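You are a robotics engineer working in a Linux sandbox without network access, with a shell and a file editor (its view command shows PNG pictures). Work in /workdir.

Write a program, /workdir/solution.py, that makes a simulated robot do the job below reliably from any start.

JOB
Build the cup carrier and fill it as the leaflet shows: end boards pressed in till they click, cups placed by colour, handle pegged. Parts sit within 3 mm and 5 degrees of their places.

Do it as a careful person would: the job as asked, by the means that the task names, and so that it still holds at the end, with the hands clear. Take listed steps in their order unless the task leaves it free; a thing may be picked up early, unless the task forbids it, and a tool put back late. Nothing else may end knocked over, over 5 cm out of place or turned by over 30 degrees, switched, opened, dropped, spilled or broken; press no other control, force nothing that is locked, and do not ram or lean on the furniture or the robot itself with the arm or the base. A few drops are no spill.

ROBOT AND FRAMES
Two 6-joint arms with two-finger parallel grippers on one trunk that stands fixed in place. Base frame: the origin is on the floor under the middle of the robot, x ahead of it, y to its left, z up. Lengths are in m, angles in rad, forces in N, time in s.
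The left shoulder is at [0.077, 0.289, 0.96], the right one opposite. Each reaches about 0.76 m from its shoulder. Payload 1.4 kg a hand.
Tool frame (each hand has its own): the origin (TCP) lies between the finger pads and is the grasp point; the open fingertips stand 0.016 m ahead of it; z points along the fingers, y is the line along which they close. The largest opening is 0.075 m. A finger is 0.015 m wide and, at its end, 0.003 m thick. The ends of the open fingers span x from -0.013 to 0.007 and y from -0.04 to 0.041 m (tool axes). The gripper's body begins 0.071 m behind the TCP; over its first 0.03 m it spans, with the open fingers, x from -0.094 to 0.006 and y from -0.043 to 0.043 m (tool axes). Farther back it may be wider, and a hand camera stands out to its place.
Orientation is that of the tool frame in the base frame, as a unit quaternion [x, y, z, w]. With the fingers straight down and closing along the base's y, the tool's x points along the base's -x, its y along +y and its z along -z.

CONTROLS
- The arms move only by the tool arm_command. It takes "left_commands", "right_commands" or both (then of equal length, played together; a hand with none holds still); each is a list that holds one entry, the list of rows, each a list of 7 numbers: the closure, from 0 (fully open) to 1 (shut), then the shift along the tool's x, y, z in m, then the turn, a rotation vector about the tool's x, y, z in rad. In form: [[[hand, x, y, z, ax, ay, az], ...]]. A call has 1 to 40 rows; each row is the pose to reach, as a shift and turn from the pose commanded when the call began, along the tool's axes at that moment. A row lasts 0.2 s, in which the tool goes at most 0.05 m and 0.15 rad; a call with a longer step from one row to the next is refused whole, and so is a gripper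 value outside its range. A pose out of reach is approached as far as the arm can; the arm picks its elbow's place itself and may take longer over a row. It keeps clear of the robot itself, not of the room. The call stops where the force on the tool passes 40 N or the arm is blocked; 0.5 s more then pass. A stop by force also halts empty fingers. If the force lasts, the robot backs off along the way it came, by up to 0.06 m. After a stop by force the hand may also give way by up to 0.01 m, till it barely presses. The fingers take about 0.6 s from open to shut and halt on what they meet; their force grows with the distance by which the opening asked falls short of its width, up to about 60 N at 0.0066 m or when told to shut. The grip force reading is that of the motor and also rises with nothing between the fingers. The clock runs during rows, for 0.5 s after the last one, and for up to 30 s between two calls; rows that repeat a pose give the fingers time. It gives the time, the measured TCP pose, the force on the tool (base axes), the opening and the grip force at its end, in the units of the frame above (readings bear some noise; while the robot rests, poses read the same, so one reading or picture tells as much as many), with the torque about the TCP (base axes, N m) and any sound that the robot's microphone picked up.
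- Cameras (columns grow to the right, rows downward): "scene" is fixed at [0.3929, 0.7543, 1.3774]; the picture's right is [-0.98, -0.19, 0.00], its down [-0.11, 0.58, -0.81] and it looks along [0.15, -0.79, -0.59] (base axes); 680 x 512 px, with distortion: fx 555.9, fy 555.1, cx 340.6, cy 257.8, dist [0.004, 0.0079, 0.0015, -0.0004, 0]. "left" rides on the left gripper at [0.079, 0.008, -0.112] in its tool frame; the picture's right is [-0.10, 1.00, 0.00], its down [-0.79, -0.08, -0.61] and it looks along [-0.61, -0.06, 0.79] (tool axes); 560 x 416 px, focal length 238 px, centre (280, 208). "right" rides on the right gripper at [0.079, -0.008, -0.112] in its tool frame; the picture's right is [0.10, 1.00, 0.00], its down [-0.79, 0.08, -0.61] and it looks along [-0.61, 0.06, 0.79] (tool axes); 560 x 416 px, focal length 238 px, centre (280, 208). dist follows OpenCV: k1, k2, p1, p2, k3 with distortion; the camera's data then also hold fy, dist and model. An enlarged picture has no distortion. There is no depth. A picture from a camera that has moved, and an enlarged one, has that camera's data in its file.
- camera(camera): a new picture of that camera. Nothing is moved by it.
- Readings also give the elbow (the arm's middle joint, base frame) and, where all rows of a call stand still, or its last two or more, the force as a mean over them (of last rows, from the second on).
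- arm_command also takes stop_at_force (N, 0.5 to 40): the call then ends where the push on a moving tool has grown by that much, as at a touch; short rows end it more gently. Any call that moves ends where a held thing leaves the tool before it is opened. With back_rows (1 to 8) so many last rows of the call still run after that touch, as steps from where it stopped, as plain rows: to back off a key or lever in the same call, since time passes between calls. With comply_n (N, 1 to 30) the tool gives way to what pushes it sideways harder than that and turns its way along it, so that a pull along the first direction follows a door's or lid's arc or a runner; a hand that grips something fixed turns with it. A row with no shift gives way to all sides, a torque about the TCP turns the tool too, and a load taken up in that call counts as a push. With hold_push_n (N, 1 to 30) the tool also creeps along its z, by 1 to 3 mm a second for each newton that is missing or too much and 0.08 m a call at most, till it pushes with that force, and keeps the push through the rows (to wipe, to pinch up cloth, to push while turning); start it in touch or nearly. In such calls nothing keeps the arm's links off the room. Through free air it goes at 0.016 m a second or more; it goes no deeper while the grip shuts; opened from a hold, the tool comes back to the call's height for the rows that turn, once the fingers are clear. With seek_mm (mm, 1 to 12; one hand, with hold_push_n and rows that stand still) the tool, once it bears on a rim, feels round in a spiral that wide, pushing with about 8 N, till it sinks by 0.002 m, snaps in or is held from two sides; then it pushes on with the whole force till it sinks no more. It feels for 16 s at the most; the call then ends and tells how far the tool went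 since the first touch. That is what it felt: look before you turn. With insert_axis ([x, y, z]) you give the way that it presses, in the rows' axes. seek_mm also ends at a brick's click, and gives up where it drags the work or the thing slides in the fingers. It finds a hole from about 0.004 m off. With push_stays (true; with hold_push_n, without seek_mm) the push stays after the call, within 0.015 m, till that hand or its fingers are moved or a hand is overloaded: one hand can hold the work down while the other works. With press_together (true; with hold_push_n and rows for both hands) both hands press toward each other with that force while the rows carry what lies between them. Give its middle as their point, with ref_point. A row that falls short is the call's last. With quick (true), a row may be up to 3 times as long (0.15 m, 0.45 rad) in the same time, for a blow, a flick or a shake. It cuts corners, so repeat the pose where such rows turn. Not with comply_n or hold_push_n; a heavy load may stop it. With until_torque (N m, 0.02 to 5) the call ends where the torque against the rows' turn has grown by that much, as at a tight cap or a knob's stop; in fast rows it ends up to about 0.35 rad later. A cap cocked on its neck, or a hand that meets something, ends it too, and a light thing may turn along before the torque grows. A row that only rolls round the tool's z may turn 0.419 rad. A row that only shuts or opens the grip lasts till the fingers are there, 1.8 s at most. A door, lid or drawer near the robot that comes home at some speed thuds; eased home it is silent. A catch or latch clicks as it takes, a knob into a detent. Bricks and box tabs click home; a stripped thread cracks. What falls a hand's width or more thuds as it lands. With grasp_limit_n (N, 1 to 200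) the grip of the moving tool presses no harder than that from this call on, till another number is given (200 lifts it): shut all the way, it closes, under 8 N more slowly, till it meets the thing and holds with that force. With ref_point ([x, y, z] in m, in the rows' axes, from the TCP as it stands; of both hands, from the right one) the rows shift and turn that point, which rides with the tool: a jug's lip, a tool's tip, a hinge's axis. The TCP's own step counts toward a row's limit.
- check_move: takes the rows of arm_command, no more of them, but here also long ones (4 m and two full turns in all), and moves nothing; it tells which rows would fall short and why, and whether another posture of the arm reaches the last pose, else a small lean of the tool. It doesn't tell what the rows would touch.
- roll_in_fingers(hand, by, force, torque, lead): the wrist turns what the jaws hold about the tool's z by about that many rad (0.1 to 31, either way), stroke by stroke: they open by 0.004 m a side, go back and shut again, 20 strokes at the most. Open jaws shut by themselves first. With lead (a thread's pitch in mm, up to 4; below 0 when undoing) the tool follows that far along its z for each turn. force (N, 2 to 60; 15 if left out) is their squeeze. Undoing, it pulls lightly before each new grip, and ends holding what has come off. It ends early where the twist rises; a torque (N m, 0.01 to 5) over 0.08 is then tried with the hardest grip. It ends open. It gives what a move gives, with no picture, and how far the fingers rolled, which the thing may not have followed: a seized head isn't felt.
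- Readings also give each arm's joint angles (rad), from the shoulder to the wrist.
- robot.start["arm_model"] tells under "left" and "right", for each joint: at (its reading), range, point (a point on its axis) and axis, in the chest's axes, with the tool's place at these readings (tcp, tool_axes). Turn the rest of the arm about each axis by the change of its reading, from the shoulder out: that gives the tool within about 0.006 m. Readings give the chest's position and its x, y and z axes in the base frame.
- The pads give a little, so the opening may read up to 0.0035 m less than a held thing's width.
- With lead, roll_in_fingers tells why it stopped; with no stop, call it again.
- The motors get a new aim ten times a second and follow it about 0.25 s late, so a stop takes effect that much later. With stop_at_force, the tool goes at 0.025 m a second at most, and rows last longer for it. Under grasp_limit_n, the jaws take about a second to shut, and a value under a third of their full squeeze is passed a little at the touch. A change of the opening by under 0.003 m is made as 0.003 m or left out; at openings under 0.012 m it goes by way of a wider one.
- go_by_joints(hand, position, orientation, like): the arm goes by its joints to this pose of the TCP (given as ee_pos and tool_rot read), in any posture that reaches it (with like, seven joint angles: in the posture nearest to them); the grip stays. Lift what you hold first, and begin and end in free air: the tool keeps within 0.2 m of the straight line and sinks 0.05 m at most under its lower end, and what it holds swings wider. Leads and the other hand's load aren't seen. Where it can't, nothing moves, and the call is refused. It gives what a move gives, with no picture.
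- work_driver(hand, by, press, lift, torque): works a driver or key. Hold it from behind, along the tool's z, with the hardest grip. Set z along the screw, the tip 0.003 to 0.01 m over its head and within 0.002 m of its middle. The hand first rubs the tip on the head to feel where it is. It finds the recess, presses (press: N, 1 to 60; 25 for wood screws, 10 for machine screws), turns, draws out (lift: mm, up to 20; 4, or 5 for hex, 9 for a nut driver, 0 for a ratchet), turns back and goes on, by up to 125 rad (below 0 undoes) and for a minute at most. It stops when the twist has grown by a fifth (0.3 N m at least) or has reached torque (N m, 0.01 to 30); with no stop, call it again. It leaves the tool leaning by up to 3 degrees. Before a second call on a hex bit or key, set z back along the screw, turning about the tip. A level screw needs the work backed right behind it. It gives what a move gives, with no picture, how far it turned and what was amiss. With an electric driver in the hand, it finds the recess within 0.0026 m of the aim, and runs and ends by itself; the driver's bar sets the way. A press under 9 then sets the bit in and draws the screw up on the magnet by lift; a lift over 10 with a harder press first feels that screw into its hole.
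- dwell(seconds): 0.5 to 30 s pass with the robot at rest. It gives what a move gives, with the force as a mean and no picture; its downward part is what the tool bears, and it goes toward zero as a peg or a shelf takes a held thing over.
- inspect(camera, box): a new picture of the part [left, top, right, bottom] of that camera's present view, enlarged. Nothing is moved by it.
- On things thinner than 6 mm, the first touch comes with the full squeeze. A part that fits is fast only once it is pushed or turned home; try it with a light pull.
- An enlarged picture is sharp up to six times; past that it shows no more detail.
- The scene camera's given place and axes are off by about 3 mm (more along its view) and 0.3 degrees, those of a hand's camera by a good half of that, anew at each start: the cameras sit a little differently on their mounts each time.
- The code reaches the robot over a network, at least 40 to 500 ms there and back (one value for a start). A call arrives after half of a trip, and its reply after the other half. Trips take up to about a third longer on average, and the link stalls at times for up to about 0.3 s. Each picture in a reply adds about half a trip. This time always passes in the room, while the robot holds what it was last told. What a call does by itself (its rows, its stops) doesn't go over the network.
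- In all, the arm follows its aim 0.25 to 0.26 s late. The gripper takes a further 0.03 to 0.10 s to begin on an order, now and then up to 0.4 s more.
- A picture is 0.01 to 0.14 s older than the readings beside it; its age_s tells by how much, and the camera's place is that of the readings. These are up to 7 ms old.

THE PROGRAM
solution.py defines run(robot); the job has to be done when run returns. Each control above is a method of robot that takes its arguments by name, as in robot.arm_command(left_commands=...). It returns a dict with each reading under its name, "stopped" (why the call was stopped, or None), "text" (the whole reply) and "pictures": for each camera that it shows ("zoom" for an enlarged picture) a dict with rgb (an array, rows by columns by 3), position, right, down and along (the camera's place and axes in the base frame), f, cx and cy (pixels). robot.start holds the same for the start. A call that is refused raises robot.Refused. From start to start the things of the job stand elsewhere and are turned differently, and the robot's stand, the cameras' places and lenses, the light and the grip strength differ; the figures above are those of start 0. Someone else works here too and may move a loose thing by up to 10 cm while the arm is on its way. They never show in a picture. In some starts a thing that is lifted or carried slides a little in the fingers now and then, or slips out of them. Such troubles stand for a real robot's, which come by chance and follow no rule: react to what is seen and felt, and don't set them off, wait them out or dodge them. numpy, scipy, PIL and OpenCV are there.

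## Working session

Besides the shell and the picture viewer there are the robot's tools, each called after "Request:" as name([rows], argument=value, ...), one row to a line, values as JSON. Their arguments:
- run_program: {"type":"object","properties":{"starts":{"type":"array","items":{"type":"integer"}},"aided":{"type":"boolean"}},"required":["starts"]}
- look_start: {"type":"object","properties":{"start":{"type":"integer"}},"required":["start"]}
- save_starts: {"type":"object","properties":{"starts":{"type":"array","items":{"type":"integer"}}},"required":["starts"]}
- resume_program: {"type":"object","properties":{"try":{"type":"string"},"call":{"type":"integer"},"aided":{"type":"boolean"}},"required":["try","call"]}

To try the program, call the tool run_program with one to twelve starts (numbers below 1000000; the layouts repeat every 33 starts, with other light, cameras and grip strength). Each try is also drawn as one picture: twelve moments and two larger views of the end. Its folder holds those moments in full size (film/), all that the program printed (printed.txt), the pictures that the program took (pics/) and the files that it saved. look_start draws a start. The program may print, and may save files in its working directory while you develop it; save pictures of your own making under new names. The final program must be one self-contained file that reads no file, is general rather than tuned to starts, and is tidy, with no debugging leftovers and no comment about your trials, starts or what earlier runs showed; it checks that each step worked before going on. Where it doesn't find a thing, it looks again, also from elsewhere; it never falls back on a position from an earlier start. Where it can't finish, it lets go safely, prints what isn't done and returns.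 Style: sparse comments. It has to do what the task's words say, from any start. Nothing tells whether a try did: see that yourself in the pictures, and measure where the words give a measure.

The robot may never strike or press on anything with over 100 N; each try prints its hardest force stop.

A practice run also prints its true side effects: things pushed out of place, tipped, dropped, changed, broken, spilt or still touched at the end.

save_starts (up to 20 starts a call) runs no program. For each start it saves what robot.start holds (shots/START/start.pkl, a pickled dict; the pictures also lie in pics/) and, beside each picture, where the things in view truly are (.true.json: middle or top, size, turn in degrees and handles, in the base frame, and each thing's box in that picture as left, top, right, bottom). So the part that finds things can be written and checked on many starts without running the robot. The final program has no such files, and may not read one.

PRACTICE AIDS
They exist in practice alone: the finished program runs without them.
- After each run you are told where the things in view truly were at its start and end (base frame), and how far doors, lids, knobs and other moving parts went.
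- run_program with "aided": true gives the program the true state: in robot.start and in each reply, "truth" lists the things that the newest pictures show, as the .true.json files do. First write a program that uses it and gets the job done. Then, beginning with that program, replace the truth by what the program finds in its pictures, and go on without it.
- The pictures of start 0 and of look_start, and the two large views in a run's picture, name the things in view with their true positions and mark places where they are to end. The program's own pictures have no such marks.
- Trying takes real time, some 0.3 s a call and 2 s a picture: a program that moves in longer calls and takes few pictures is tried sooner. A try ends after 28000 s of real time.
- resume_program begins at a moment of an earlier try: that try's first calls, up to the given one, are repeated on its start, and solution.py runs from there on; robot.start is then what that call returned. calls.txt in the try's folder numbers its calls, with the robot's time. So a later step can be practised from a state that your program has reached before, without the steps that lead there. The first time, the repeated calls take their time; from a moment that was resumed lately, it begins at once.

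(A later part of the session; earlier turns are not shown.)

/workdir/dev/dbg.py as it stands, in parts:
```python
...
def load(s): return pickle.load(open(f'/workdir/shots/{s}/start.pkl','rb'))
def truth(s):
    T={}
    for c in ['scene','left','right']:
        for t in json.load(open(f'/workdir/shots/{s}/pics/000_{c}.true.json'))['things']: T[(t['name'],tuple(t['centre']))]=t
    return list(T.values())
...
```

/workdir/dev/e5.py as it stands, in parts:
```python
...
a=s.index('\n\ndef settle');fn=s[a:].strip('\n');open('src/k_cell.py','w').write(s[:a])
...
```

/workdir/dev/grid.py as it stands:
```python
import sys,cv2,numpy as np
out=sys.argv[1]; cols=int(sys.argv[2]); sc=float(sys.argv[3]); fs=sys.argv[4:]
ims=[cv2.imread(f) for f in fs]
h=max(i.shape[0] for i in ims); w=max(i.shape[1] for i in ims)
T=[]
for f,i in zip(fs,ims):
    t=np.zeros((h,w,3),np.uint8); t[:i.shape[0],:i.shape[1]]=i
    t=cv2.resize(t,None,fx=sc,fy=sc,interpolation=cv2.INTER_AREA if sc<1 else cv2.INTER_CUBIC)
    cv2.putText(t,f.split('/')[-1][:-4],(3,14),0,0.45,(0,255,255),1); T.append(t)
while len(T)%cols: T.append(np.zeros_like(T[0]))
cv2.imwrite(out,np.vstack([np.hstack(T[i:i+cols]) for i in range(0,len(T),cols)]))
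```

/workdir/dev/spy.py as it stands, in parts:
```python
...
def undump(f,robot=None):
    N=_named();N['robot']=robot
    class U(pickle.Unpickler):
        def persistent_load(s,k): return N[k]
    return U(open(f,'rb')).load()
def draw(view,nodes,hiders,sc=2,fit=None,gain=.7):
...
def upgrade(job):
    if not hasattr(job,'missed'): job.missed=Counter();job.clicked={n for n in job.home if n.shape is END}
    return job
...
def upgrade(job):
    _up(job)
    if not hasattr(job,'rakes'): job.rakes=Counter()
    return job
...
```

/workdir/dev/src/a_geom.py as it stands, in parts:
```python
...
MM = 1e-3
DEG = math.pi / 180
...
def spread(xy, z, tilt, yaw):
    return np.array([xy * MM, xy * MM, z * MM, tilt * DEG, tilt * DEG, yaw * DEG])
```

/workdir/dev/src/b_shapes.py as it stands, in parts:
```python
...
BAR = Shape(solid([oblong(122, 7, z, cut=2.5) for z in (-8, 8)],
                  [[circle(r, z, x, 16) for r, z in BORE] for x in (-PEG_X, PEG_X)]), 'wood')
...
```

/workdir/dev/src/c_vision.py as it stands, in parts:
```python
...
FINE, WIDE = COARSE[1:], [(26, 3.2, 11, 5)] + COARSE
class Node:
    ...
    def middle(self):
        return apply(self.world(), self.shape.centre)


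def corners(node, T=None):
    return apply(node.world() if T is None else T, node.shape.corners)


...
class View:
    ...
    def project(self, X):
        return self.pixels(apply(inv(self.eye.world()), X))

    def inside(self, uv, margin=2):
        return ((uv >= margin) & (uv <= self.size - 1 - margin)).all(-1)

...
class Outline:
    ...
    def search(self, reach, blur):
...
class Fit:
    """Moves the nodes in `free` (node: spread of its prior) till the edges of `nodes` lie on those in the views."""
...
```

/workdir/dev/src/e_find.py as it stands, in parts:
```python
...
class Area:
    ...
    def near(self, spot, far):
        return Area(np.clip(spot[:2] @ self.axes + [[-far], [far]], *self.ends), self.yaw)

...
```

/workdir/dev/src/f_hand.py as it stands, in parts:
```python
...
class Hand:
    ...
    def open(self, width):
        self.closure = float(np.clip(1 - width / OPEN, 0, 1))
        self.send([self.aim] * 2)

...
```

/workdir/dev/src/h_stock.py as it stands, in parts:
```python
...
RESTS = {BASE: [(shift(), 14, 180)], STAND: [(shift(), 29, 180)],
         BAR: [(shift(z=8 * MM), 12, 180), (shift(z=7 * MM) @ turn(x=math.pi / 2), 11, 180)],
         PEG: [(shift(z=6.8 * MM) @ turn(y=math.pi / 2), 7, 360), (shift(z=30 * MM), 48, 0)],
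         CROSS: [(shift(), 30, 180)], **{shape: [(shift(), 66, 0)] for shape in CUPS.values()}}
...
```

```bash
cd /workdir/runs; grep review 043_start132/log.txt | sed 's/.*end board/end board/' | cut -c1-260; awk '$1>=868 && $1<=1035' 043_start132/log.txt | grep -v -E "travel|checkpoint" | cut -c1-150 | head -120
```

```text
end board', 0.8), ('green cup', 1.7), ('green cup', 1.5), ('blue cup', 0.7), ('blue cup', 1.5), ('white cup', 0.7), ('white cup', 1.4)]
end board', 0.9), ('green cup', 1.6), ('green cup', 1.6), ('blue cup', 0.5), ('blue cup', 1.1), ('white cup', 0.3), ('white cup', 2.0), ('handle bar', 1.4), ('peg', 0.4), ('peg', 1.1)]
end board', 0.9), ('green cup', 1.7), ('green cup', 1.7), ('blue cup', 0.7), ('blue cup', 1.4), ('white cup', 0.3), ('white cup', 2.9), ('handle bar', 1.3), ('peg', 0.5), ('peg', 0.6)]
end board', 0.9), ('green cup', 1.8), ('green cup', 1.8), ('blue cup', 0.5), ('blue cup', 2.0), ('white cup', 0.2), ('white cup', 3.0), ('handle bar', 1.4), ('peg', 0.3), ('peg', 0.4)]
end board', 1.0), ('green cup', 1.8), ('green cup', 1.8), ('blue cup', 0.6), ('blue cup', 2.0), ('white cup', 0.3), ('white cup', 0.9), ('handle bar', 1.4), ('peg', 0.4), ('peg', 0.3)]
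868 1698s look [1.7, 1.7] [0.77, 0.79] 19 [ 2.2  0.2  1.3  0.  -0.1 -0.1] [-2.  -0.4 -1.8 -0.1 -0.6  0.3] [1.14, 1.16, 1.16] 0.78 [0.78, 0.0]
868 1698s review [('long slat', 0.3), ('long slat', 0.3), ('long slat', 0.2), ('cross slat', 0.1), ('cross slat', 0.4), ('end board', 0.7), ('end boar
871 1710s watch 5.7 597 [-0.0739 -0.2624 -0.1253]
874 1718s look [2.8, 3.5] [0.76, 0.83] 17 [ 0.7  0.2 -0.1 -0.1 -0.3 -0.2] [-0.8  0.5 -0.7  0.   0.4  0. ] [1.17, 1.17, 1.18] 0.77 [0.77, 0.0]
874 1718s      seen [-1.6  1.4  0.7  0.   0.1 -0. ] [-1.3 -0.9 -1. ] [0. 0. 0. 0. 0. 0.]
876 1723s at [-0.3 -1.1 -0.5  0.2  0.2 -0.1]
877 1725s shut 0.0473 [ 0.7 -1.1  0.5 -0.1 -0.1  0.2]
879 1725s reconsidered [-1.9  0.2 -1.5 -0.   0.1  0. ] [-2.3  0.2  5.2 -0.1 11.5  0.1] 0.64 0.65
879 1725s reconsidered [-2.1  0.2  4.9  0.  11.4 -0. ] [-2.1  0.1  4.8 -0.1 11.5  0.1] 0.61 0.66
879 1725s look [2.3, 3.5] [0.74, 0.8] 29 [ 0.6 -0.6 -0.1 -0.2 -0.2  0.1] [ 0.4  0.6 -0.3 -0.1 -0.1  0.2] [1.08, 1.06, 1.08] 0.57 [0.57, 0.0]
879 1725s      seen [-11.6   0.3  -2.    0.3  11.1   0.2] [-0.8  0.7  1.1] [-2.1  0.2  4.9  0.  11.4 -0. ]
880 1733s      again [-2.9 -1.7 -2.7 -0.4  0.7  0.5] [ 0.8  0.4 -0.6]
881 1734s      again [-3.5 -1.2 -3.  -0.2  0.8  0.2] [-1.8 -3.3 -0.9]
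882 1736s      again [-2.7 -1.5 -2.3 -0.2  0.7  0.1] [ 0.  -0.7 -1.7]
883 1737s      again [-2.4 -1.9 -2.2 -0.3  0.6  0. ] [-0.6  0.1  0.3]
884 1738s      again [-2.7 -1.  -1.8 -0.1  0.5  0.1] [-0.7  0.5 -2.7]
885 1739s      again [-2.  -2.  -2.1 -0.3  0.5  0. ] [-0.6 -0.7 -0.3]
886 1740s      again [-2.9 -0.7 -1.9 -0.1  0.5  0. ] [-1.4 -0.5 -1.9]
887 1742s      again [-1.9 -1.6 -2.  -0.3  0.4  0. ] [-1.7 -0.3  0.2]
889 1742s look [2.3, 3.5] [0.73, 0.8] 27 [-1.1  1.5 -1.5  0.   0.1 -0.2] [-1.2 -0.2  0.8 -0.1  0.1  0.1] [1.06, 1.08, 1.08] 0.63 [0.63, 0.0]
889 1742s      seen [-2.8  0.   0.3 -0.4  0.5  0.1] [-1.7 -0.3  0.2] [-2.5  0.3  4.6  0.  11.4 -0. ]
890 1744s      again [-2.6  1.   0.2 -0.3  0.3  0.3] [-2.9  0.   2.5]
891 1745s      again [-2.2  1.   0.5 -0.2  0.2  0.3] [-2.9 -0.4  2.9]
892 1746s      again [-1.4  1.3  0.6  0.   0.   0.3] [-2.   0.7  1.9]
893 1748s      again [-1.5  1.3  0.5  0.   0.   0.3] [-1.4 -1.2  1.6]
894 1749s      again [-1.4  1.1  0.1 -0.   0.2  0.2] [-4.8 -2.4  2.3]
895 1750s      again [-0.9  1.6  0.7  0.1  0.2  0.3] [-2.4  0.4  1.6]
896 1751s      again [-0.5  1.5  0.5  0.1  0.1  0.2] [-2.   0.1  2.3]
897 1752s      again [-0.4  1.6  0.7  0.2  0.1  0.2] [-2.5  0.2  1. ]
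899 1752s look [2.3, 3.5] [0.76, 0.8] 18 [ 1.  -0.6  1.4  0.   0.2 -0.1] [ 0.3 -0.2 -0.1  0.  -0.   0. ] [1.1, 1.1, 1.1] 0.64 [0.64, 0.0]
899 1752s      seen [-0.4  0.2 -0.4  0.1  0.3  0.4] [-2.5  0.2  1. ] [-2.7  0.2  3.8  0.  11.4 -0. ]
904 1758s look [2.6, 3.5] [0.72, 0.81] 18 [-1.2  0.2 -1.2  0.  -0.1  0.1] [-0.   0.  -0.1 -0.1 -0.1  0. ] [1.08, 1.08, 1.09] 0.66 [0.65, 0.85]
904 1758s      seen [4.  0.6 0.4 0.1 0.1 0. ] [-0.6  0.1  0. ] [0. 0. 0. 0. 0. 0.]
904 1758s SITS white cup 0.004177926486629751
907 1766s at [-3.1  0.6 -0.4  0.1 -0.4  0.2]
908 1768s shut 0.0473 [-2.6  0.3  0.1  0.1 -0.3  0.1]
910 1768s look [2.2, 3.5] [0.72, 0.82] 15 [ 1.3 -0.1  1.3  0.  -0.  -0. ] [-0.1 -0.1 -0.  -0.1  0.1  0. ] [1.08, 1.07, 1.08] 0.62 [0.62, 0.68]
910 1768s      seen [ 3.6  0.1  1.6 -0.2  0.4 -0.2] [-0.6  0.5  3.2] [ 0.3 -0.1 -2.3  0.1  0.7 -0.1]
911 1772s      again [ 2.7  0.5  0.6  0.3 -0.1 -0.1] [ 1.1  1.4 -0.1]
912 1773s      again [ 2.5  0.1  0.5  0.2 -0.1 -0. ] [ 1.5  1.2 -0.5]
913 1774s      again [ 2.1  0.4  0.5  0.1 -0.1  0.1] [ 0.7  0.6 -0.8]
914 1775s      again [ 0.9  0.5  0.4 -0.1 -0.2  0.1] [ 0.5  1.8 -0.7]
915 1776s      again [ 0.6 -1.2  0.3  0.1 -0.1 -0.3] [1.  0.9 0.7]
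916 1777s      again [-0.2 -0.9  0.4  0.  -0.1 -0.2] [-0.2 -0.3  0.3]
917 1778s      again [ 0.8 -2.1  1.2 -0.  -0.1 -0.3] [-1.1 -0.5  0. ]
918 1779s      again [-0.5 -0.4  1.1 -0.2  0.  -0.1] [-1.8 -3.   0.8]
920 1779s look [2.3, 3.5] [0.72, 0.82] 21 [-0.7  0.2  0.2 -0.  -0.   0. ] [ 0.2 -0.   0.7  0.2  0.1 -0.1] [1.06, 1.05, 1.04] 0.58 [0.58, 0.0]
920 1779s      seen [ 0.7 -0.4  1.6 -0.   0.  -0.2] [-1.8 -3.   0.8] [ 0.4 -0.2 -2.6 -0.   0.8 -0. ]
925 1785s look [2.4, 3.5] [0.74, 0.83] 15 [ 0.2  1.1 -1.4 -0.3  0.  -0.1] [-0.7  0.5  0.8  0.2 -0.1  0.1] [1.16, 1.17, 1.17] 0.77 [0.77, 0.0]
925 1785s      seen [ 1.  -0.3  0.8  0.1  0.1 -0. ] [-0.2  0.8 -1.1] [0. 0. 0. 0. 0. 0.]
925 1785s SITS white cup 0.0014385452836775817
925 1785s watch 2.5 444 [-0.06   -0.1963 -0.2188]
926 1790s watch 1.2 1145 [ 0.1873  0.0906 -0.1386]
929 1792s look [1.7, 1.6] [0.79, 0.78] 54 [ 1.2 -0.5 -1.  -0.2 -0.2 -0.3] [-0.1 -1.4  0.6  0.3 -0.1  0.3] [1.2, 1.2, 1.21] 0.87 [0.88, 0.83]
929 1792s review [('long slat', 0.3), ('long slat', 0.5), ('long slat', 0.1), ('cross slat', 0.1), ('cross slat', 0.2), ('end board', 0.7), ('end boar
931 1797s watch 5.5 570 [-0.0933 -0.2287 -0.1703]
934 1801s look [2.8, 3.4] [0.75, 0.82] 18 [ 0.7  0.7  1.8 -0.   0.1 -0.3] [-0.3 -0.6  1.1  0.1  0.4  0. ] [1.16, 1.16, 1.16] 0.76 [0.76, 0.75]
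934 1801s      seen [ 2.5 -0.1  0.   0.  -0.1 -0. ] [ 0.8 -0.3  0.2] [0. 0. 0. 0. 0. 0.]
936 1807s at [-0.3 -0.2 -0.5  0.1 -0.1 -0.1]
937 1809s shut 0.0473 [-0.1 -0.8  0.5  0.1 -0.2 -0.1]
939 1809s look [2.3, 3.4] [0.71, 0.81] 18 [ 0.7  0.3 -1.8  0.1 -0.1 -0.1] [-0.6  1.5 -0.5 -0.1 -0.2  0. ] [1.04, 1.05, 1.05] 0.58 [0.54, 0.72]
939 1809s      seen [ 4.8  0.6  0.7 -0.3 -0.1  0.4] [-0.3  0.   1.9] [-2.6  1.   2.4 -0.   0.2  0. ]
940 1812s      again [ 1.5 -0.1 -0.5  0.1 -0.1  0.2] [ 1.1  2.1 -0.6]
941 1813s      again [ 1.1  0.1 -0.3  0.1 -0.2  0.1] [ 0.5  1.5 -0.4]
942 1814s      again [ 0.9 -0.2 -0.6  0.1 -0.1  0.1] [-0.3  1.4 -2.2]
943 1815s      again [-0.4 -1.1 -1.2 -0.2  0.1  0.1] [ 0.4 -0.4 -1.5]
944 1816s      again [-0.9 -3.3 -0.4 -0.2  0.4 -0.4] [ 0.7  2.3 -2.8]
945 1818s      again [-1.6 -1.8 -0.5 -0.2  0.4 -0. ] [-1.6 -1.8  0.5]
946 1819s      again [-1.8 -0.9  0.  -0.1  0.3 -0. ] [-0.7 -1.5 -1.3]
947 1820s      again [-1.1  0.2  0.2  0.1  0.2  0. ] [-0.3 -1.2 -0.9]
949 1820s look [2.4, 3.4] [0.72, 0.81] 28 [-0.4 -0.7 -0.3  0.1 -0.1  0.1] [ 0.4  0.4  0.2 -0.  -0.  -0.2] [1.05, 1.05, 1.04] 0.57 [0.58, 0.53]
949 1820s      seen [-2.7 -1.7  1.3 -0.2  0.2 -0.2] [-0.3 -1.2 -0.9] [-1.7  0.6  0.7  0.1  0.3 -0.1]
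950 1822s      again [-0.6 -1.6  1.3 -0.2  0.1 -0.3] [-1.6 -1.1  0.2]
951 1823s      again [ 0.8  2.9  1.6  0.3 -0.4  0.1] [-0.4 -0.5  1.3]
952 1824s      again [ 1.7  1.9  1.8  0.3 -0.4 -0. ] [ 0.1 -0.1 -0.1]
953 1826s      again [ 1.9  1.8  2.   0.3 -0.4 -0.1] [-0.1  0.5 -0.7]
954 1827s      again [ 1.5  2.   1.8  0.3 -0.4 -0.1] [ 1.  -0.9  0.7]
955 1828s      again [ 2.1  1.9  2.2  0.3 -0.5 -0.1] [1.1 2.4 2.3]
956 1829s      again [ 1.4  2.5  1.9  0.4 -0.4  0. ] [-0.9  0.   2.3]
957 1830s      again [ 2.2  2.   2.1  0.3 -0.5 -0.1] [0.  1.  0.4]
959 1830s look [2.3, 3.3] [0.73, 0.81] 20 [0.6 0.3 0.8 0.  0.1 0. ] [-0.2  0.   0.1  0.   0.  -0. ] [1.05, 1.07, 1.08] 0.61 [0.61, 0.6]
959 1830s      seen [ 0.9  1.9  1.4  0.1 -0.4 -0. ] [0.  1.  0.4] [-0.7  0.2 -0.7  0.3  0.3 -0.3]
960 1833s      again [ 0.8  1.9  1.3  0.2 -0.3  0. ] [0.3 1.2 1.6]
961 1834s      again [ 0.7  2.1  1.3  0.2 -0.4 -0.1] [1.2 0.1 0. ]
962 1835s      again [ 0.8  1.5  1.   0.1 -0.2 -0.1] [-0.5  0.9  0.5]
963 1836s      again [ 0.7  1.3  0.6  0.2 -0.2 -0.1] [-0.7  0.   2.1]
964 1837s      again [ 0.7  0.8  0.2  0.1 -0.2 -0.1] [-0.6  0.6 -0.2]
965 1838s      again [ 0.1  0.7 -0.1  0.1 -0.1 -0. ] [ 0.   0.6 -0.2]
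967 1838s look [2.3, 3.4] [0.73, 0.8] 28 [-1.   0.2 -1.3 -0.1  0.2  0.1] [-0.   0.2 -0.1 -0.  -0.1  0.1] [1.06, 1.05, 1.05] 0.59 [0.6, 0.57]
967 1838s      seen [0.3 1.7 1.4 0.3 0.1 0. ] [ 0.   0.6 -0.2] [-1.1  0.3 -0.2  0.2  0.3 -0.2]
968 1841s      again [0.3 1.5 1.4 0.3 0.1 0. ] [-0.1  1.5  3.2]
969 1842s      again [ 1.1  1.9  1.9  0.4 -0.2  0. ] [-0.6  0.8  3.9]
970 1843s      again [ 1.5  1.4  2.4  0.4 -0.1  0. ] [-1.  -1.2  1.1]
971 1844s      again [ 0.8  2.2  2.6  0.4 -0.3  0. ] [-0.6  1.8  2.9]
972 1845s      again [ 2.1  1.   2.5  0.4 -0.3 -0.1] [-0.6  0.2  4.3]
973 1846s      again [ 1.6  1.2  2.4  0.3 -0.2 -0. ] [ 0.3 -0.1  3.4]
974 1848s      again [ 1.6  1.3  2.5  0.3 -0.3 -0. ] [0.3 0.6 3.8]
975 1849s      again [ 2.4  0.2  2.3  0.3 -0.2 -0.2] [-0.3 -1.1  4.6]
977 1849s look [2.2, 3.3] [0.73, 0.81] 25 [ 1.1  0.9  0.5 -0.  -0.3 -0.1] [-0.5  0.2  0.6  0.1  0.1 -0.1] [1.06, 1.01, 1.06] 0.59 [0.55, 0.72]
977 1849s      seen [ 4.8  2.3  0.7  0.6 -0.6 -0.1] [-0.3 -1.1  4.6] [-2.5  0.8  2.  -0.1  0.2  0.1]
982 1855s look [2.3, 3.4] [0.73, 0.82] 17 [-1.3 -0.3 -0.7 -0.2  0.   0. ] [ 0.5 -0.4  0.1  0.1  0.   0.1] [1.14, 1.15, 1.14] 0.74 [0.73, 0.79]
982 1855s      seen [ 2.4  1.9  0.   0.2 -0.2  0. ] [ 0.   0.1 -1.2] [0. 0. 0. 0. 0. 0.]
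982 1855s SITS white cup 0.003002073922937388
985 1861s at [-0.2 -0.2 -0.3  0.2 -0.1 -0.3]
986 1863s shut 0.0473 [-0.3  0.1 -0.   0.1 -0.3 -0.2]
988 1863s look [2.3, 3.4] [0.72, 0.81] 14 [ 1.1 -1.   1.1  0.1 -0.   0.1] [ 0.6  0.5 -0.2  0.  -0.1 -0.1] [1.07, 1.05, 1.06] 0.6 [0.56, 0.71]
988 1863s      seen [ 3.5  1.6  1.   0.2  0.  -0. ] [ 0.6 -0.1  1.5] [-2.1  0.8 -1.1 -0.3  0.4  0.3]
989 1866s      again [ 2.1  1.1 -0.4  0.1  0.1  0.1] [0.7 1.5 0.3]
990 1867s      again [ 0.6 -0.4 -0.6  0.  -0.1 -0. ] [0.3 0.9 1.6]
992 1867s look [2.3, 3.4] [0.71, 0.82] 26 [-0.6 -0.4 -1.3  0.  -0.2  0. ] [ 0.1  0.6 -0.1 -0.  -0.1 -0. ] [1.07, 1.02, 1.07] 0.62 [0.59, 0.73]
992 1867s      seen [ 2.2 -0.3  0.8  0.  -0.5  0.1] [0.3 0.9 1.6] [-3.1  1.3  0.1 -0.3  0.2  0.3]
993 1870s      again [ 1.7 -0.6  0.5  0.1 -0.4 -0.2] [ 0.2 -1.5 -0.1]
994 1871s      again [ 1.2 -0.9  1.   0.  -0.3 -0.1] [ 0.9 -1.3  0. ]
995 1872s      again [ 0.9 -1.   1.5 -0.1 -0.2 -0.1] [-1.1 -1.6  0.7]
996 1873s      again [ 1.3 -1.4  1.6 -0.1 -0.2 -0.1] [-2.1 -0.2  1. ]
997 1874s      again [ 0.7 -0.9  1.4 -0.2 -0.1  0. ] [-0.8 -1.7  1.4]
998 1875s      again [ 1.  -1.   1.5 -0.1 -0.2 -0.1] [-0.7 -2.2  1.2]
999 1876s      again [ 1.1 -1.2  1.4 -0.1 -0.2 -0.2] [-1.5 -2.   1.9]
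1000 1878s      again [ 0.8 -0.7  1.5 -0.2 -0.2 -0.1] [ 0.2 -0.4  1.8]
1002 1878s look [2.3, 3.4] [0.73, 0.81] 19 [-0.1  0.   1.2  0.1  0.1  0.1] [ 0.3 -0.5  0.2 -0.1  0.  -0.1] [1.06, 1.05, 1.06] 0.59 [0.56, 0.68]
```

```bash
cd /workdir/runs; n=$(grep -n "PLAN handle bar\|SALVAGE" 043_start133/log.txt | head -1 | cut -d: -f1); tail -n +$((n-3)) 043_start133/log.txt | grep -v -E "checkpoint" | cut -c1-190 | head -75
```

```text
627 1008s look [1.7, 1.8] [0.77, 0.76] 29 [-5.2  3.8 -4.1 -0.4 -0.6  0.3] [-1.4  2.5 -0.8 -0.  -0.1 -0.3] [0.97, 1.16, 1.16] 0.81 [0.81, 0.81]
627 1008s review [('long slat', 0.6), ('long slat', 0.2), ('long slat', 0.7), ('cross slat', 0.2), ('cross slat', 0.2), ('end board', 0.7), ('end board', 0.7), ('green cup', 1.3), ('green cu
627 1008s SALVAGE handle bar inf None
627 1008s nudge 0 0.035 20.5 right
627 1008s nudge 0 0.07 21.2 right
627 1008s nudge 45 0.035 9.0 right
627 1008s nudge 45 0.07 6.9 right
627 1008s nudge 90 0.035 6.7 right
627 1008s nudge 135 0.035 9.0 right
627 1008s nudge 135 0.07 6.7 right
627 1008s nudge 180 0.035 20.3 right
627 1008s nudge 180 0.07 20.9 right
627 1008s nudge 225 0.035 21.2 right
627 1008s nudge 225 0.07 22.4 right
627 1008s nudge 270 0.035 21.5 right
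627 1008s nudge 270 0.07 23.1 right
627 1008s nudge 315 0.035 21.3 right
627 1008s nudge 315 0.07 22.6 right
628 1038s travel right [0, 1, 0]
631 1049s look [1.6] [0.82] 4 [ 1.5  1.8 -3.3 -0.1  0.2  0.2] [1.22, 1.22, 1.22] 0.81 [0.81]
636 1059s again handle bar 1 0.71 [ 0.5857 -0.3389  0.737 ]
636 1059s travel right [0, 1, 0]
638 1066s again handle bar 2 0.77 [ 0.5822 -0.3563  0.737 ]
638 1066s SALVAGE handle bar 7.581779068285953 ('right', array([ 0., 11., -0., 90.,  0.,  0.]), 0.0065073909759939, 5.8674933540002385)
639 1071s travel right [0, 1, 0]
641 1077s look [1.3] [0.85] 5 [ 0.1  1.5 -3.6 -0.2  0.4  0. ] [1.28, 1.28, 1.28] 0.86 [0.86]
643 1079s look [1.4] [0.85] 5 [ 1.5  1.1 -4.1 -0.1  0.3 -0. ] [1.27, 1.27, 1.28] 0.87 [0.87]
646 1083s at [-1.7 -0.7 -5.3  0.3  0.2 -0. ]
647 1085s shut 0.0133 [-1.2  3.  -5.1 -0.6  0.1 -0.1]
648 1088s handover 16.8 [-108.8    0.    10.5  180.    -0.     0. ] [ 0.9528 -0.2711  2.4263 -0.4262  1.6252 -0.0927] [ 0.7052 -0.7005  2.5712 -0.4169  1.6187  0.2466]
648 1088s travel left [0, 1, 0]
649 1094s travel right [1, 2, 0]
653 1108s travel left [0, 1, 0]
656 1115s reconsidered [ 4.4  1.7  3.8  0.2 -0.3 -0.4] [20.6 -0.7  3.8  0.1 -0.3 -0.2] 0.7 0.73
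656 1115s look [2.4, 1.3] [0.82, 0.55] 28 [-1.4  1.5  8.7 -0.2 -0.3  0.1] [ 1.5  8.7 -1.7  0.1 -0.  -0.2] [0.54, 0.94, 0.94, 0.94] 0.75 [0.82, 0.55]
659 1118s look [1.8, 1.3] [0.81, 0.63] 6 [-1.3  1.2 -0.9 -0.4  0.  -0. ] [ 1.3 -0.9 -1.1  0.4 -0.1  0. ] [1.09, 1.08, 1.05, 1.08] 0.75 [0.81, 0.63]
662 1123s at [4.5 0.6 0.1 0.3 0.3 0.2]
663 1125s shut 0.0 [4.2 0.6 0.2 0.3 0.3 0.2]
666 1130s UPSET the handle bar was missed
666 1130s handover 17.2 [-108.8    0.    10.5  180.    -0.     0. ] [ 0.8867 -0.2415  2.3862 -0.5393  1.5836 -0.0041] [ 0.6522 -0.6215  2.3945 -0.2172  1.4875  0.1251]
666 1130s travel left [2, 2, 0]
668 1140s travel right [0, 1, 0]
670 1142s travel left [0, 1, 0]
673 1149s look [2.5, 1.4] [0.8, 0.62] 10 [-0.7  0.9  4.  -0.3 -0.1 -0.1] [ 0.7  4.  -0.8  0.2 -0.1 -0.1] [0.98, 1.0, 0.98, 1.07] 0.74 [0.8, 0.62]
676 1152s look [1.8, 1.4] [0.81, 0.56] 2 [ 0.1 -0.4 -0.7 -0.2  0.  -0. ] [-0.1 -0.7  0.4  0.2  0.  -0. ] [0.98, 0.98, 0.98, 1.05] 0.74 [0.81, 0.56]
677 1154s at [ 5.9  0.5 -0.4  0.   1.  -0. ]
678 1156s shut 0.0 [ 5.   0.1 -0.4  0.1  0.8 -0.1]
681 1160s UPSET the handle bar was missed
681 1160s travel left [2, 2, 0]
683 1170s handover 17.2 [-108.8    0.    10.5  180.    -0.     0. ] [ 0.6757 -0.77    2.7149 -0.1215  1.572   0.102 ] [ 0.8919 -0.193   2.3301 -0.4946  1.4987  0.3383]
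683 1170s travel right [0, 1, 0]
685 1173s travel left [0, 1, 0]
688 1180s look [2.3, 1.3] [0.79, 0.76] 14 [-0.7  2.5  3.3 -0.4 -0.   0.1] [ 0.7  3.3 -2.4  0.3 -0.  -0.1] [1.16, 1.16, 1.14] 0.78 [0.79, 0.76]
691 1183s look [1.9, 1.4] [0.8, 0.78] 14 [-0.9  1.  -1.5 -0.5  0.1  0. ] [ 0.9 -1.5 -1.   0.5 -0.  -0. ] [1.19, 1.18, 1.16] 0.8 [0.8, 0.78]
694 1187s at [ 2.8  1.5  0.3 -0.3  0.3  0.1]
695 1189s shut 0.0 [ 2.7  1.6  0.4 -0.3  0.2  0.1]
698 1194s UPSET the handle bar was missed
698 1194s travel left [2, 2, 0]
700 1203s travel right [0, 1, 0]
705 1217s UPSET the handle bar had to be put aside
706 1217s again handle bar 1 0.79 [ 0.5235 -0.2576  0.738 ]
706 1217s drag 21.8 5.6 (array([457.5,  -2.6, 730. ,  -0. ,   0. ,  37.4]), array([460. ,   0. , 730. ,   0. ,   0. ,  52.4]), 'end board', 'left')
706 1217s travel right [0, 1, 0]
708 1225s travel left [0, 1, 0]
710 1231s look [1.6] [0.74] 10 [ 1.4 -2.  -2.9  0.4  0.2 -0.2] [0.8, 1.12, 1.12] 0.78 [0.78]
712 1233s look [1.7] [0.74] 6 [-0.  -0.4 -0.2  0.2  0.  -0.1] [1.14, 1.13, 1.14] 0.81 [0.81]
713 1236s at [-0.5  0.2 -0.4 -0.2 -0.1  0.1]
714 1238s shut 0.0073 [-0.2 -1.2 -0.2  0.1 -0.   0.1]
715 1242s dragged [ 5.1 -3.6 -0.7  1.2  0.7  5.1] [-2.2  2.2  3. ]
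716 1244s dragged [ 0.6 -3.4  0.6 -0.1  0.8  1.2] [-1.9  1.2  2.1]
721 1249s look [1.6] [0.75] 10 [ 1.2  1.  -0.1 -0.1 -0.2 -0.1] [1.1, 1.16, 1.16] 0.83 [0.83]
721 1249s watch 1.5 873 [ 0.1169 -0.1721 -0.1386]
721 1249s travel left [1, 2, 0]
723 1254s watch 1.8 2216 [-0.1059  0.168  -0.1519]
723 1254s travel right [0, 1, 0]
```

```bash
cd /workdir/dev; R=../runs/043_start133; python grid.py v/a.png 1 1.0 $R/look0656.jpg $R/look0659.jpg $R/look0691.jpg; python - <<'E'
import pickle,numpy as np
from dbg import *
f=open('../runs/043_start133/truth.pkl','rb')
while True:
    try: d=pickle.load(f)
    except EOFError: break
    if d['n'] in(631,641,643,656,659,673,676,688,691) or d['n']<40:
        b=[e for e in d['est'] if e[0]=='handle bar'][0]
        t=[t for tr in d['truth'] for t in (tr['things'] if isinstance(tr,dict) else tr) if t['name']=='handle bar']
        print(d['n'],b[2].round(4),b[1][:3,0].round(3),b[1][:3,2].round(2),[(x.get('centre'),x['yaw'],x['tilt']) for x in t][-1:])
E
grep -E "rake|again handle" $R/log.txt | grep -v inf | cut -c1-200
```

```text
35 [ 0.6335 -0.3525  0.738 ] [-0.072  0.997 -0.   ] [-0.  0.  1.] [([0.631, -0.345, 0.738], -85.0, 0)]
631 [ 0.6067 -0.3477  0.737 ] [ 0.157  0.988 -0.   ] [ 0.99 -0.16 -0.  ] [([0.605, -0.343, 0.738], -99.0, 0)]
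641 [ 0.5829 -0.3542  0.737 ] [0.169 0.986 0.   ] [ 0.99 -0.17  0.  ] [([0.583, -0.34, 0.738], -99.0, 0)]
643 [ 0.584  -0.3553  0.737 ] [0.167 0.986 0.   ] [ 0.99 -0.17  0.  ] [([0.583, -0.34, 0.738], -99.0, 0)]
656 [0.3192 0.0329 1.0114] [ 0.001 -0.246 -0.969] [-0.78  0.61 -0.16] [([0.321, 0.028, 1.021], 89.0, 78)]
659 [0.3194 0.0341 1.0101] [-0.008 -0.239 -0.971] [-0.77  0.62 -0.15] [([0.321, 0.028, 1.021], 89.0, 78)]
673 [0.3427 0.048  1.0408] [-0.011 -0.095 -0.995] [-0.76  0.65 -0.05] [([0.343, 0.038, 1.051], 84.0, 85)]
676 [0.344  0.0459 1.0422] [-0.005 -0.101 -0.995] [-0.75  0.65 -0.06] [([0.343, 0.038, 1.051], 84.0, 85)]
688 [ 0.303  -0.0899  0.985 ] [-0.243 -0.126 -0.962] [-0.6   0.8   0.05] [([0.302, -0.102, 0.993], 27.0, 74)]
691 [ 0.3039 -0.0914  0.9837] [-0.245 -0.128 -0.961] [-0.59  0.81  0.04] [([0.302, -0.102, 0.992], 27.0, 74)]
32 25s rake 20.2 (array([ 633.8, -349. ,  738. ,   -0. ,   -0. ,   94. ]), array([ 610. , -344.8,  738. ,   -0. ,   -0. ,   66. ]), 'right', array([-0.1571,  1.2226,  0.9499,  0.2889,  1.9743,  0.4953
40 71s again handle bar 1 0.73 [ 0.6075 -0.354   0.737 ]
42 76s again handle bar 2 0.77 [ 0.6055 -0.351   0.737 ]
636 1059s again handle bar 1 0.71 [ 0.5857 -0.3389  0.737 ]
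638 1066s again handle bar 2 0.77 [ 0.5822 -0.3563  0.737 ]
706 1217s again handle bar 1 0.79 [ 0.5235 -0.2576  0.738 ]
```

View /workdir/dev/v/a.png

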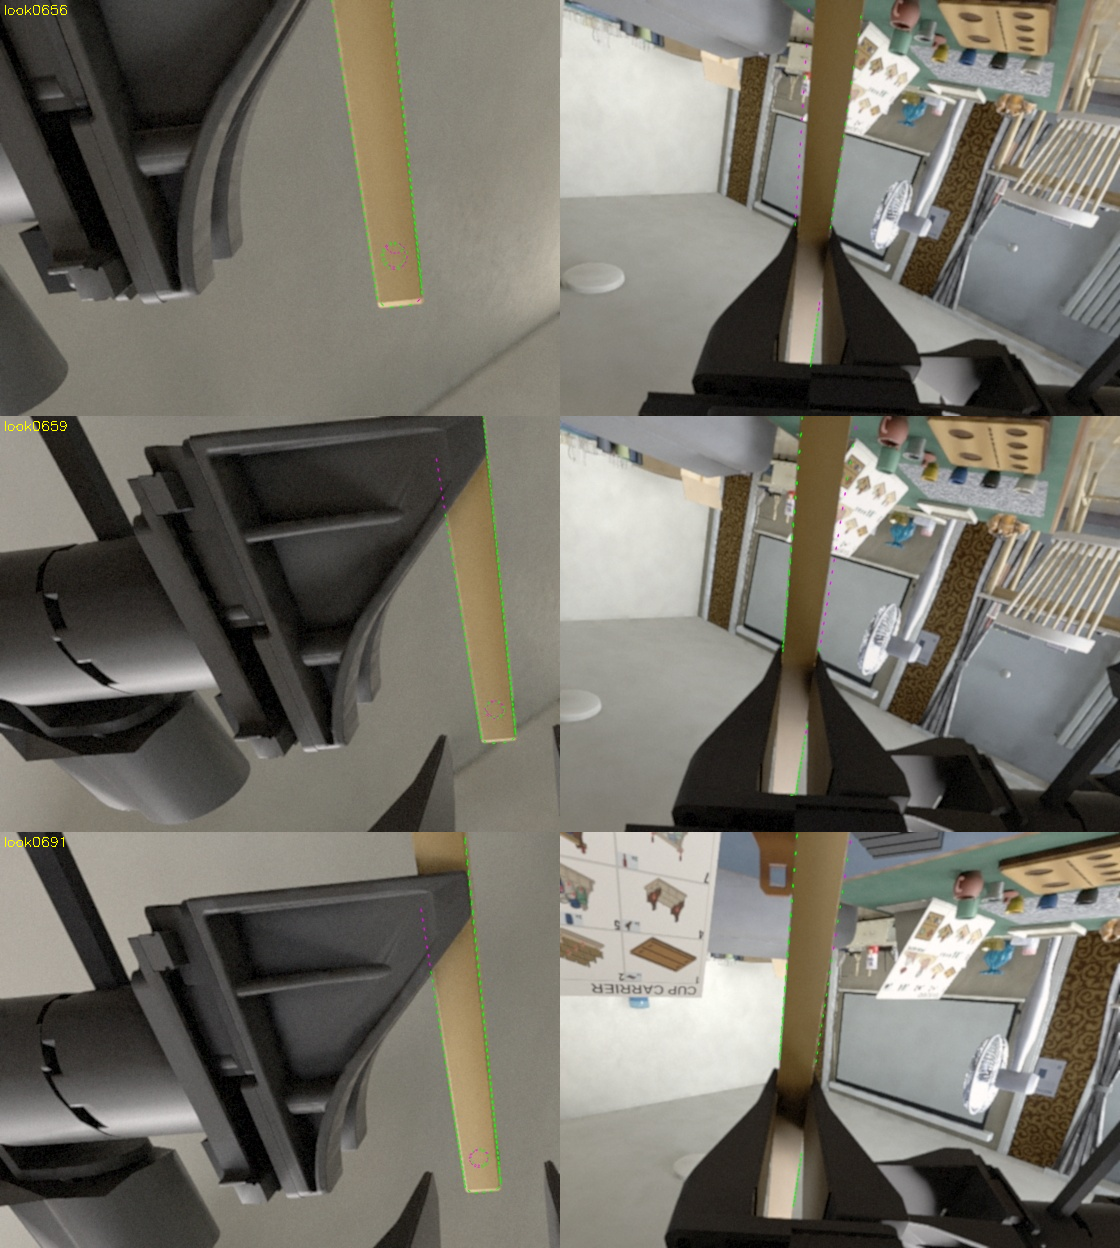

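```bash
cd /workdir/dev; cat > t119.py <<'E'
from dbg import *
import glob,sys
ims=[]
for f in sys.argv[1:]:
    views,family,known=undump(f)
    node=family[0]
    if node.shape is not BAR: continue
    d=f.rsplit('/',1)[0];job,_=undump(sorted(glob.glob(d+'/ck*.pkl'))[0]);upgrade(job)
    area=job.table.near(node.middle(),0.19);out=[]
    for node.T,level,period in RESTS[BAR]:
        w=search(views,node.parent,[node],known,area,level*MM,period*DEG,spread(8,0,0,8))
        out.append((round(w,2),node.middle().round(3)))
        fit=Fit(views,[node],known+[node],{},FINE[2:])
        v=views[-1];im=draw(v,[node],known+[node],3,fit);uv=v.project(corners(node))*3
        c=uv.mean(0).astype(int);im=np.pad(im,((300,300),(300,300),(0,0)))
        if v.inside(c/3): ims.append(im[c[1]+100:c[1]+500,c[0]:c[0]+600,::-1])
    print(f[8:],len(views),out)
if ims: cv2.imwrite('v/a.png',np.vstack([np.hstack(ims[i:i+2]) for i in range(0,min(len(ims),8),2)]))
E
python t119.py ../runs/043_start133/find*.pkl
```

```text
043_start133/find0040.pkl 1 [(np.float64(0.71), array([ 0.606, -0.35 ,  0.738])), (np.float64(0.79), array([ 0.608, -0.354,  0.737]))]
043_start133/find0042.pkl 2 [(np.float64(0.75), array([ 0.606, -0.35 ,  0.738])), (np.float64(0.82), array([ 0.605, -0.351,  0.737]))]
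043_start133/find0636.pkl 1 [(np.float64(0.68), array([ 0.584, -0.347,  0.738])), (np.float64(0.78), array([ 0.583, -0.353,  0.737]))]
043_start133/find0638.pkl 2 [(np.float64(0.75), array([ 0.585, -0.344,  0.738])), (np.float64(0.83), array([ 0.582, -0.356,  0.737]))]
043_start133/find0706.pkl 1 [(np.float64(0.79), array([ 0.523, -0.257,  0.738])), (np.float64(0.77), array([ 0.515, -0.255,  0.737]))]
```

View /workdir/dev/v/a.png

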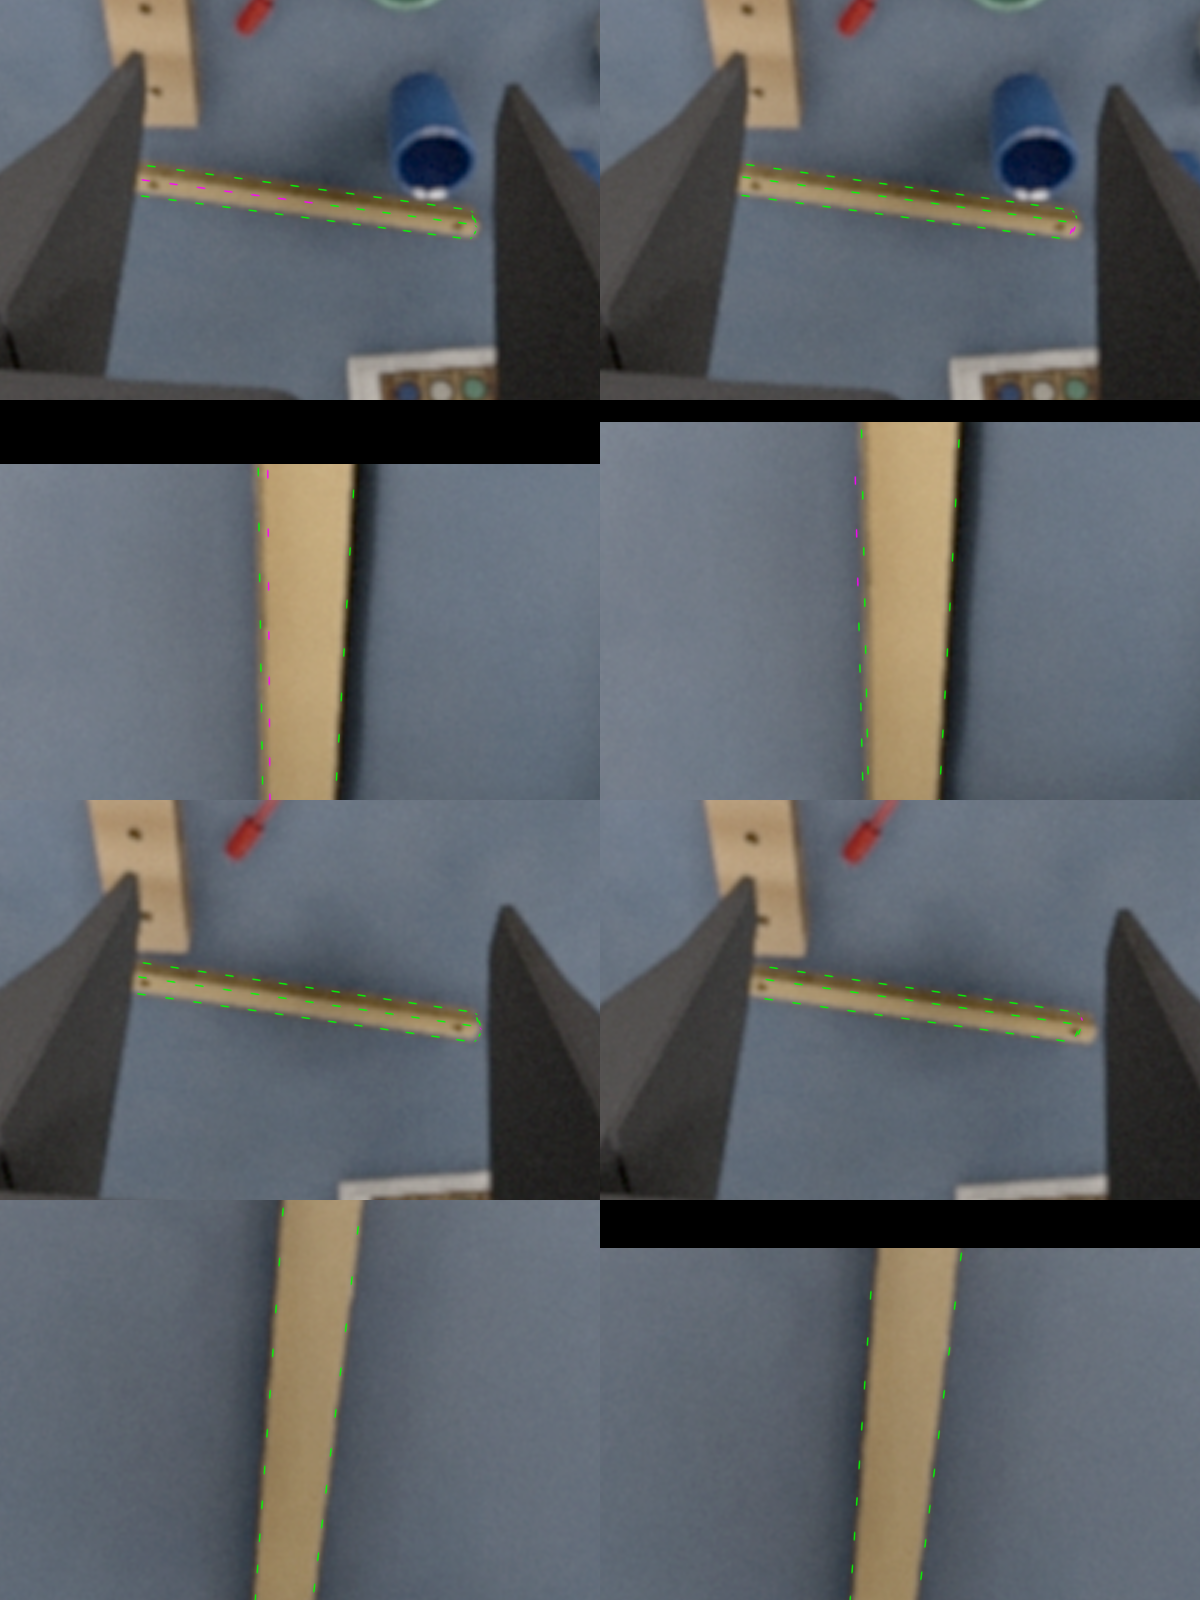

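```bash
cd /workdir/dev; cat surv.py | head -30; cat > t120.py <<'E'
import pickle,glob,numpy as np
from dbg import *
for f in sorted(glob.glob('../runs/0[34]*/truth.pkl')):
    h=open(f,'rb');side=[];wrong=[]
    while True:
        try: d=pickle.load(h)
        except Exception: break
        b=[e for e in d['est'] if e[0]=='handle bar']
        t=[t for tr in d['truth'] for t in (tr['things'] if isinstance(tr,dict) else tr) if t['name']=='handle bar']
        if t and t[-1]['centre'][2]<.745 and 60<t[-1]['tilt']<120: side.append(d['n'])
        if b and b[0][2][2]<.745 and abs(b[0][1][2,2])<.5: wrong.append(d['n'])
    if side or wrong: print(f,'true side',side[:1],side[-1:],'est side',wrong[:1],wrong[-1:])
E
python t120.py; ls ../runs/*/find*.pkl | wc -l
```

```text
# replays the survey of a run from its pictures; caches the calibrated views in /workdir/surveys
from dbg import *
import os
def pic(f):
    p=json.load(open(f[:-4]+'.json'));p['rgb']=cv2.imread(f)[...,::-1].copy();return p
MOUNT={'left':untwist(np.array([.0787,.0075,-.1125,-.4957,-.5476,1.6009])),'right':untwist(np.array([.0793,-.0077,-.1127,-.5332,-.4833,1.4155]))}
class Fake:
    is_robot=True
    def __init__(s,r):
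        s.r=r;s.p={h:[f for f in sorted(glob.glob(f'{r}/pics/*_{h}.png'))][:8] for h in MOUNT}
        s.start={'pictures':{}}
        for h in MOUNT:
            p=pic(s.p[h].pop(0));s.start['pictures'][h]=p;s.start.update(s.reading(h,p))
    def reading(s,h,p):
        T=camera_pose(p)@inv(MOUNT[h]);q=backward(1 if h=='left' else -1,T)[0]
        return {h+'_joint angles':np.insert(q,2,0),h+'_ee_pos':T[:3,3],h+'_tool_rot':Rotation.from_matrix(T[:3,:3]).as_quat(),h+'_grip_width':.075,h+'_ft_force':[0,0,0]}
    def go_by_joints(s,hand,position,like,orientation):
        if abs(abs(position[1])-.48)<1e-3 or not s.p[hand]:
            return {hand+'_joint angles':like,hand+'_ee_pos':position,hand+'_tool_rot':orientation,hand+'_grip_width':.075,hand+'_ft_force':[0,0,0]}
        return s.reading(hand,pic(s.p[hand][0]))
    def camera(s,camera): return {'pictures':{camera:pic(s.p[camera].pop(0))}}
def views_of(n):
    f=f'/workdir/surveys/{n}.pkl'
    if not os.path.exists(f):
        R=Fake(sorted(glob.glob(f'/workdir/runs/*_start{n}'))[-1]);c=Cell(R);base=Node('base',BASE)
        views=survey(c.hands,base)
        for v in views: v.tones={}
        os.makedirs('/workdir/surveys',exist_ok=True);dump((views,base.T),f)
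    return undump(f)
if __name__=='__main__':
../runs/034_start80/truth.pkl true side [823] [906] est side [885] [906]
../runs/043_start133/truth.pkl true side [] [] est side [45] [643]
148
```

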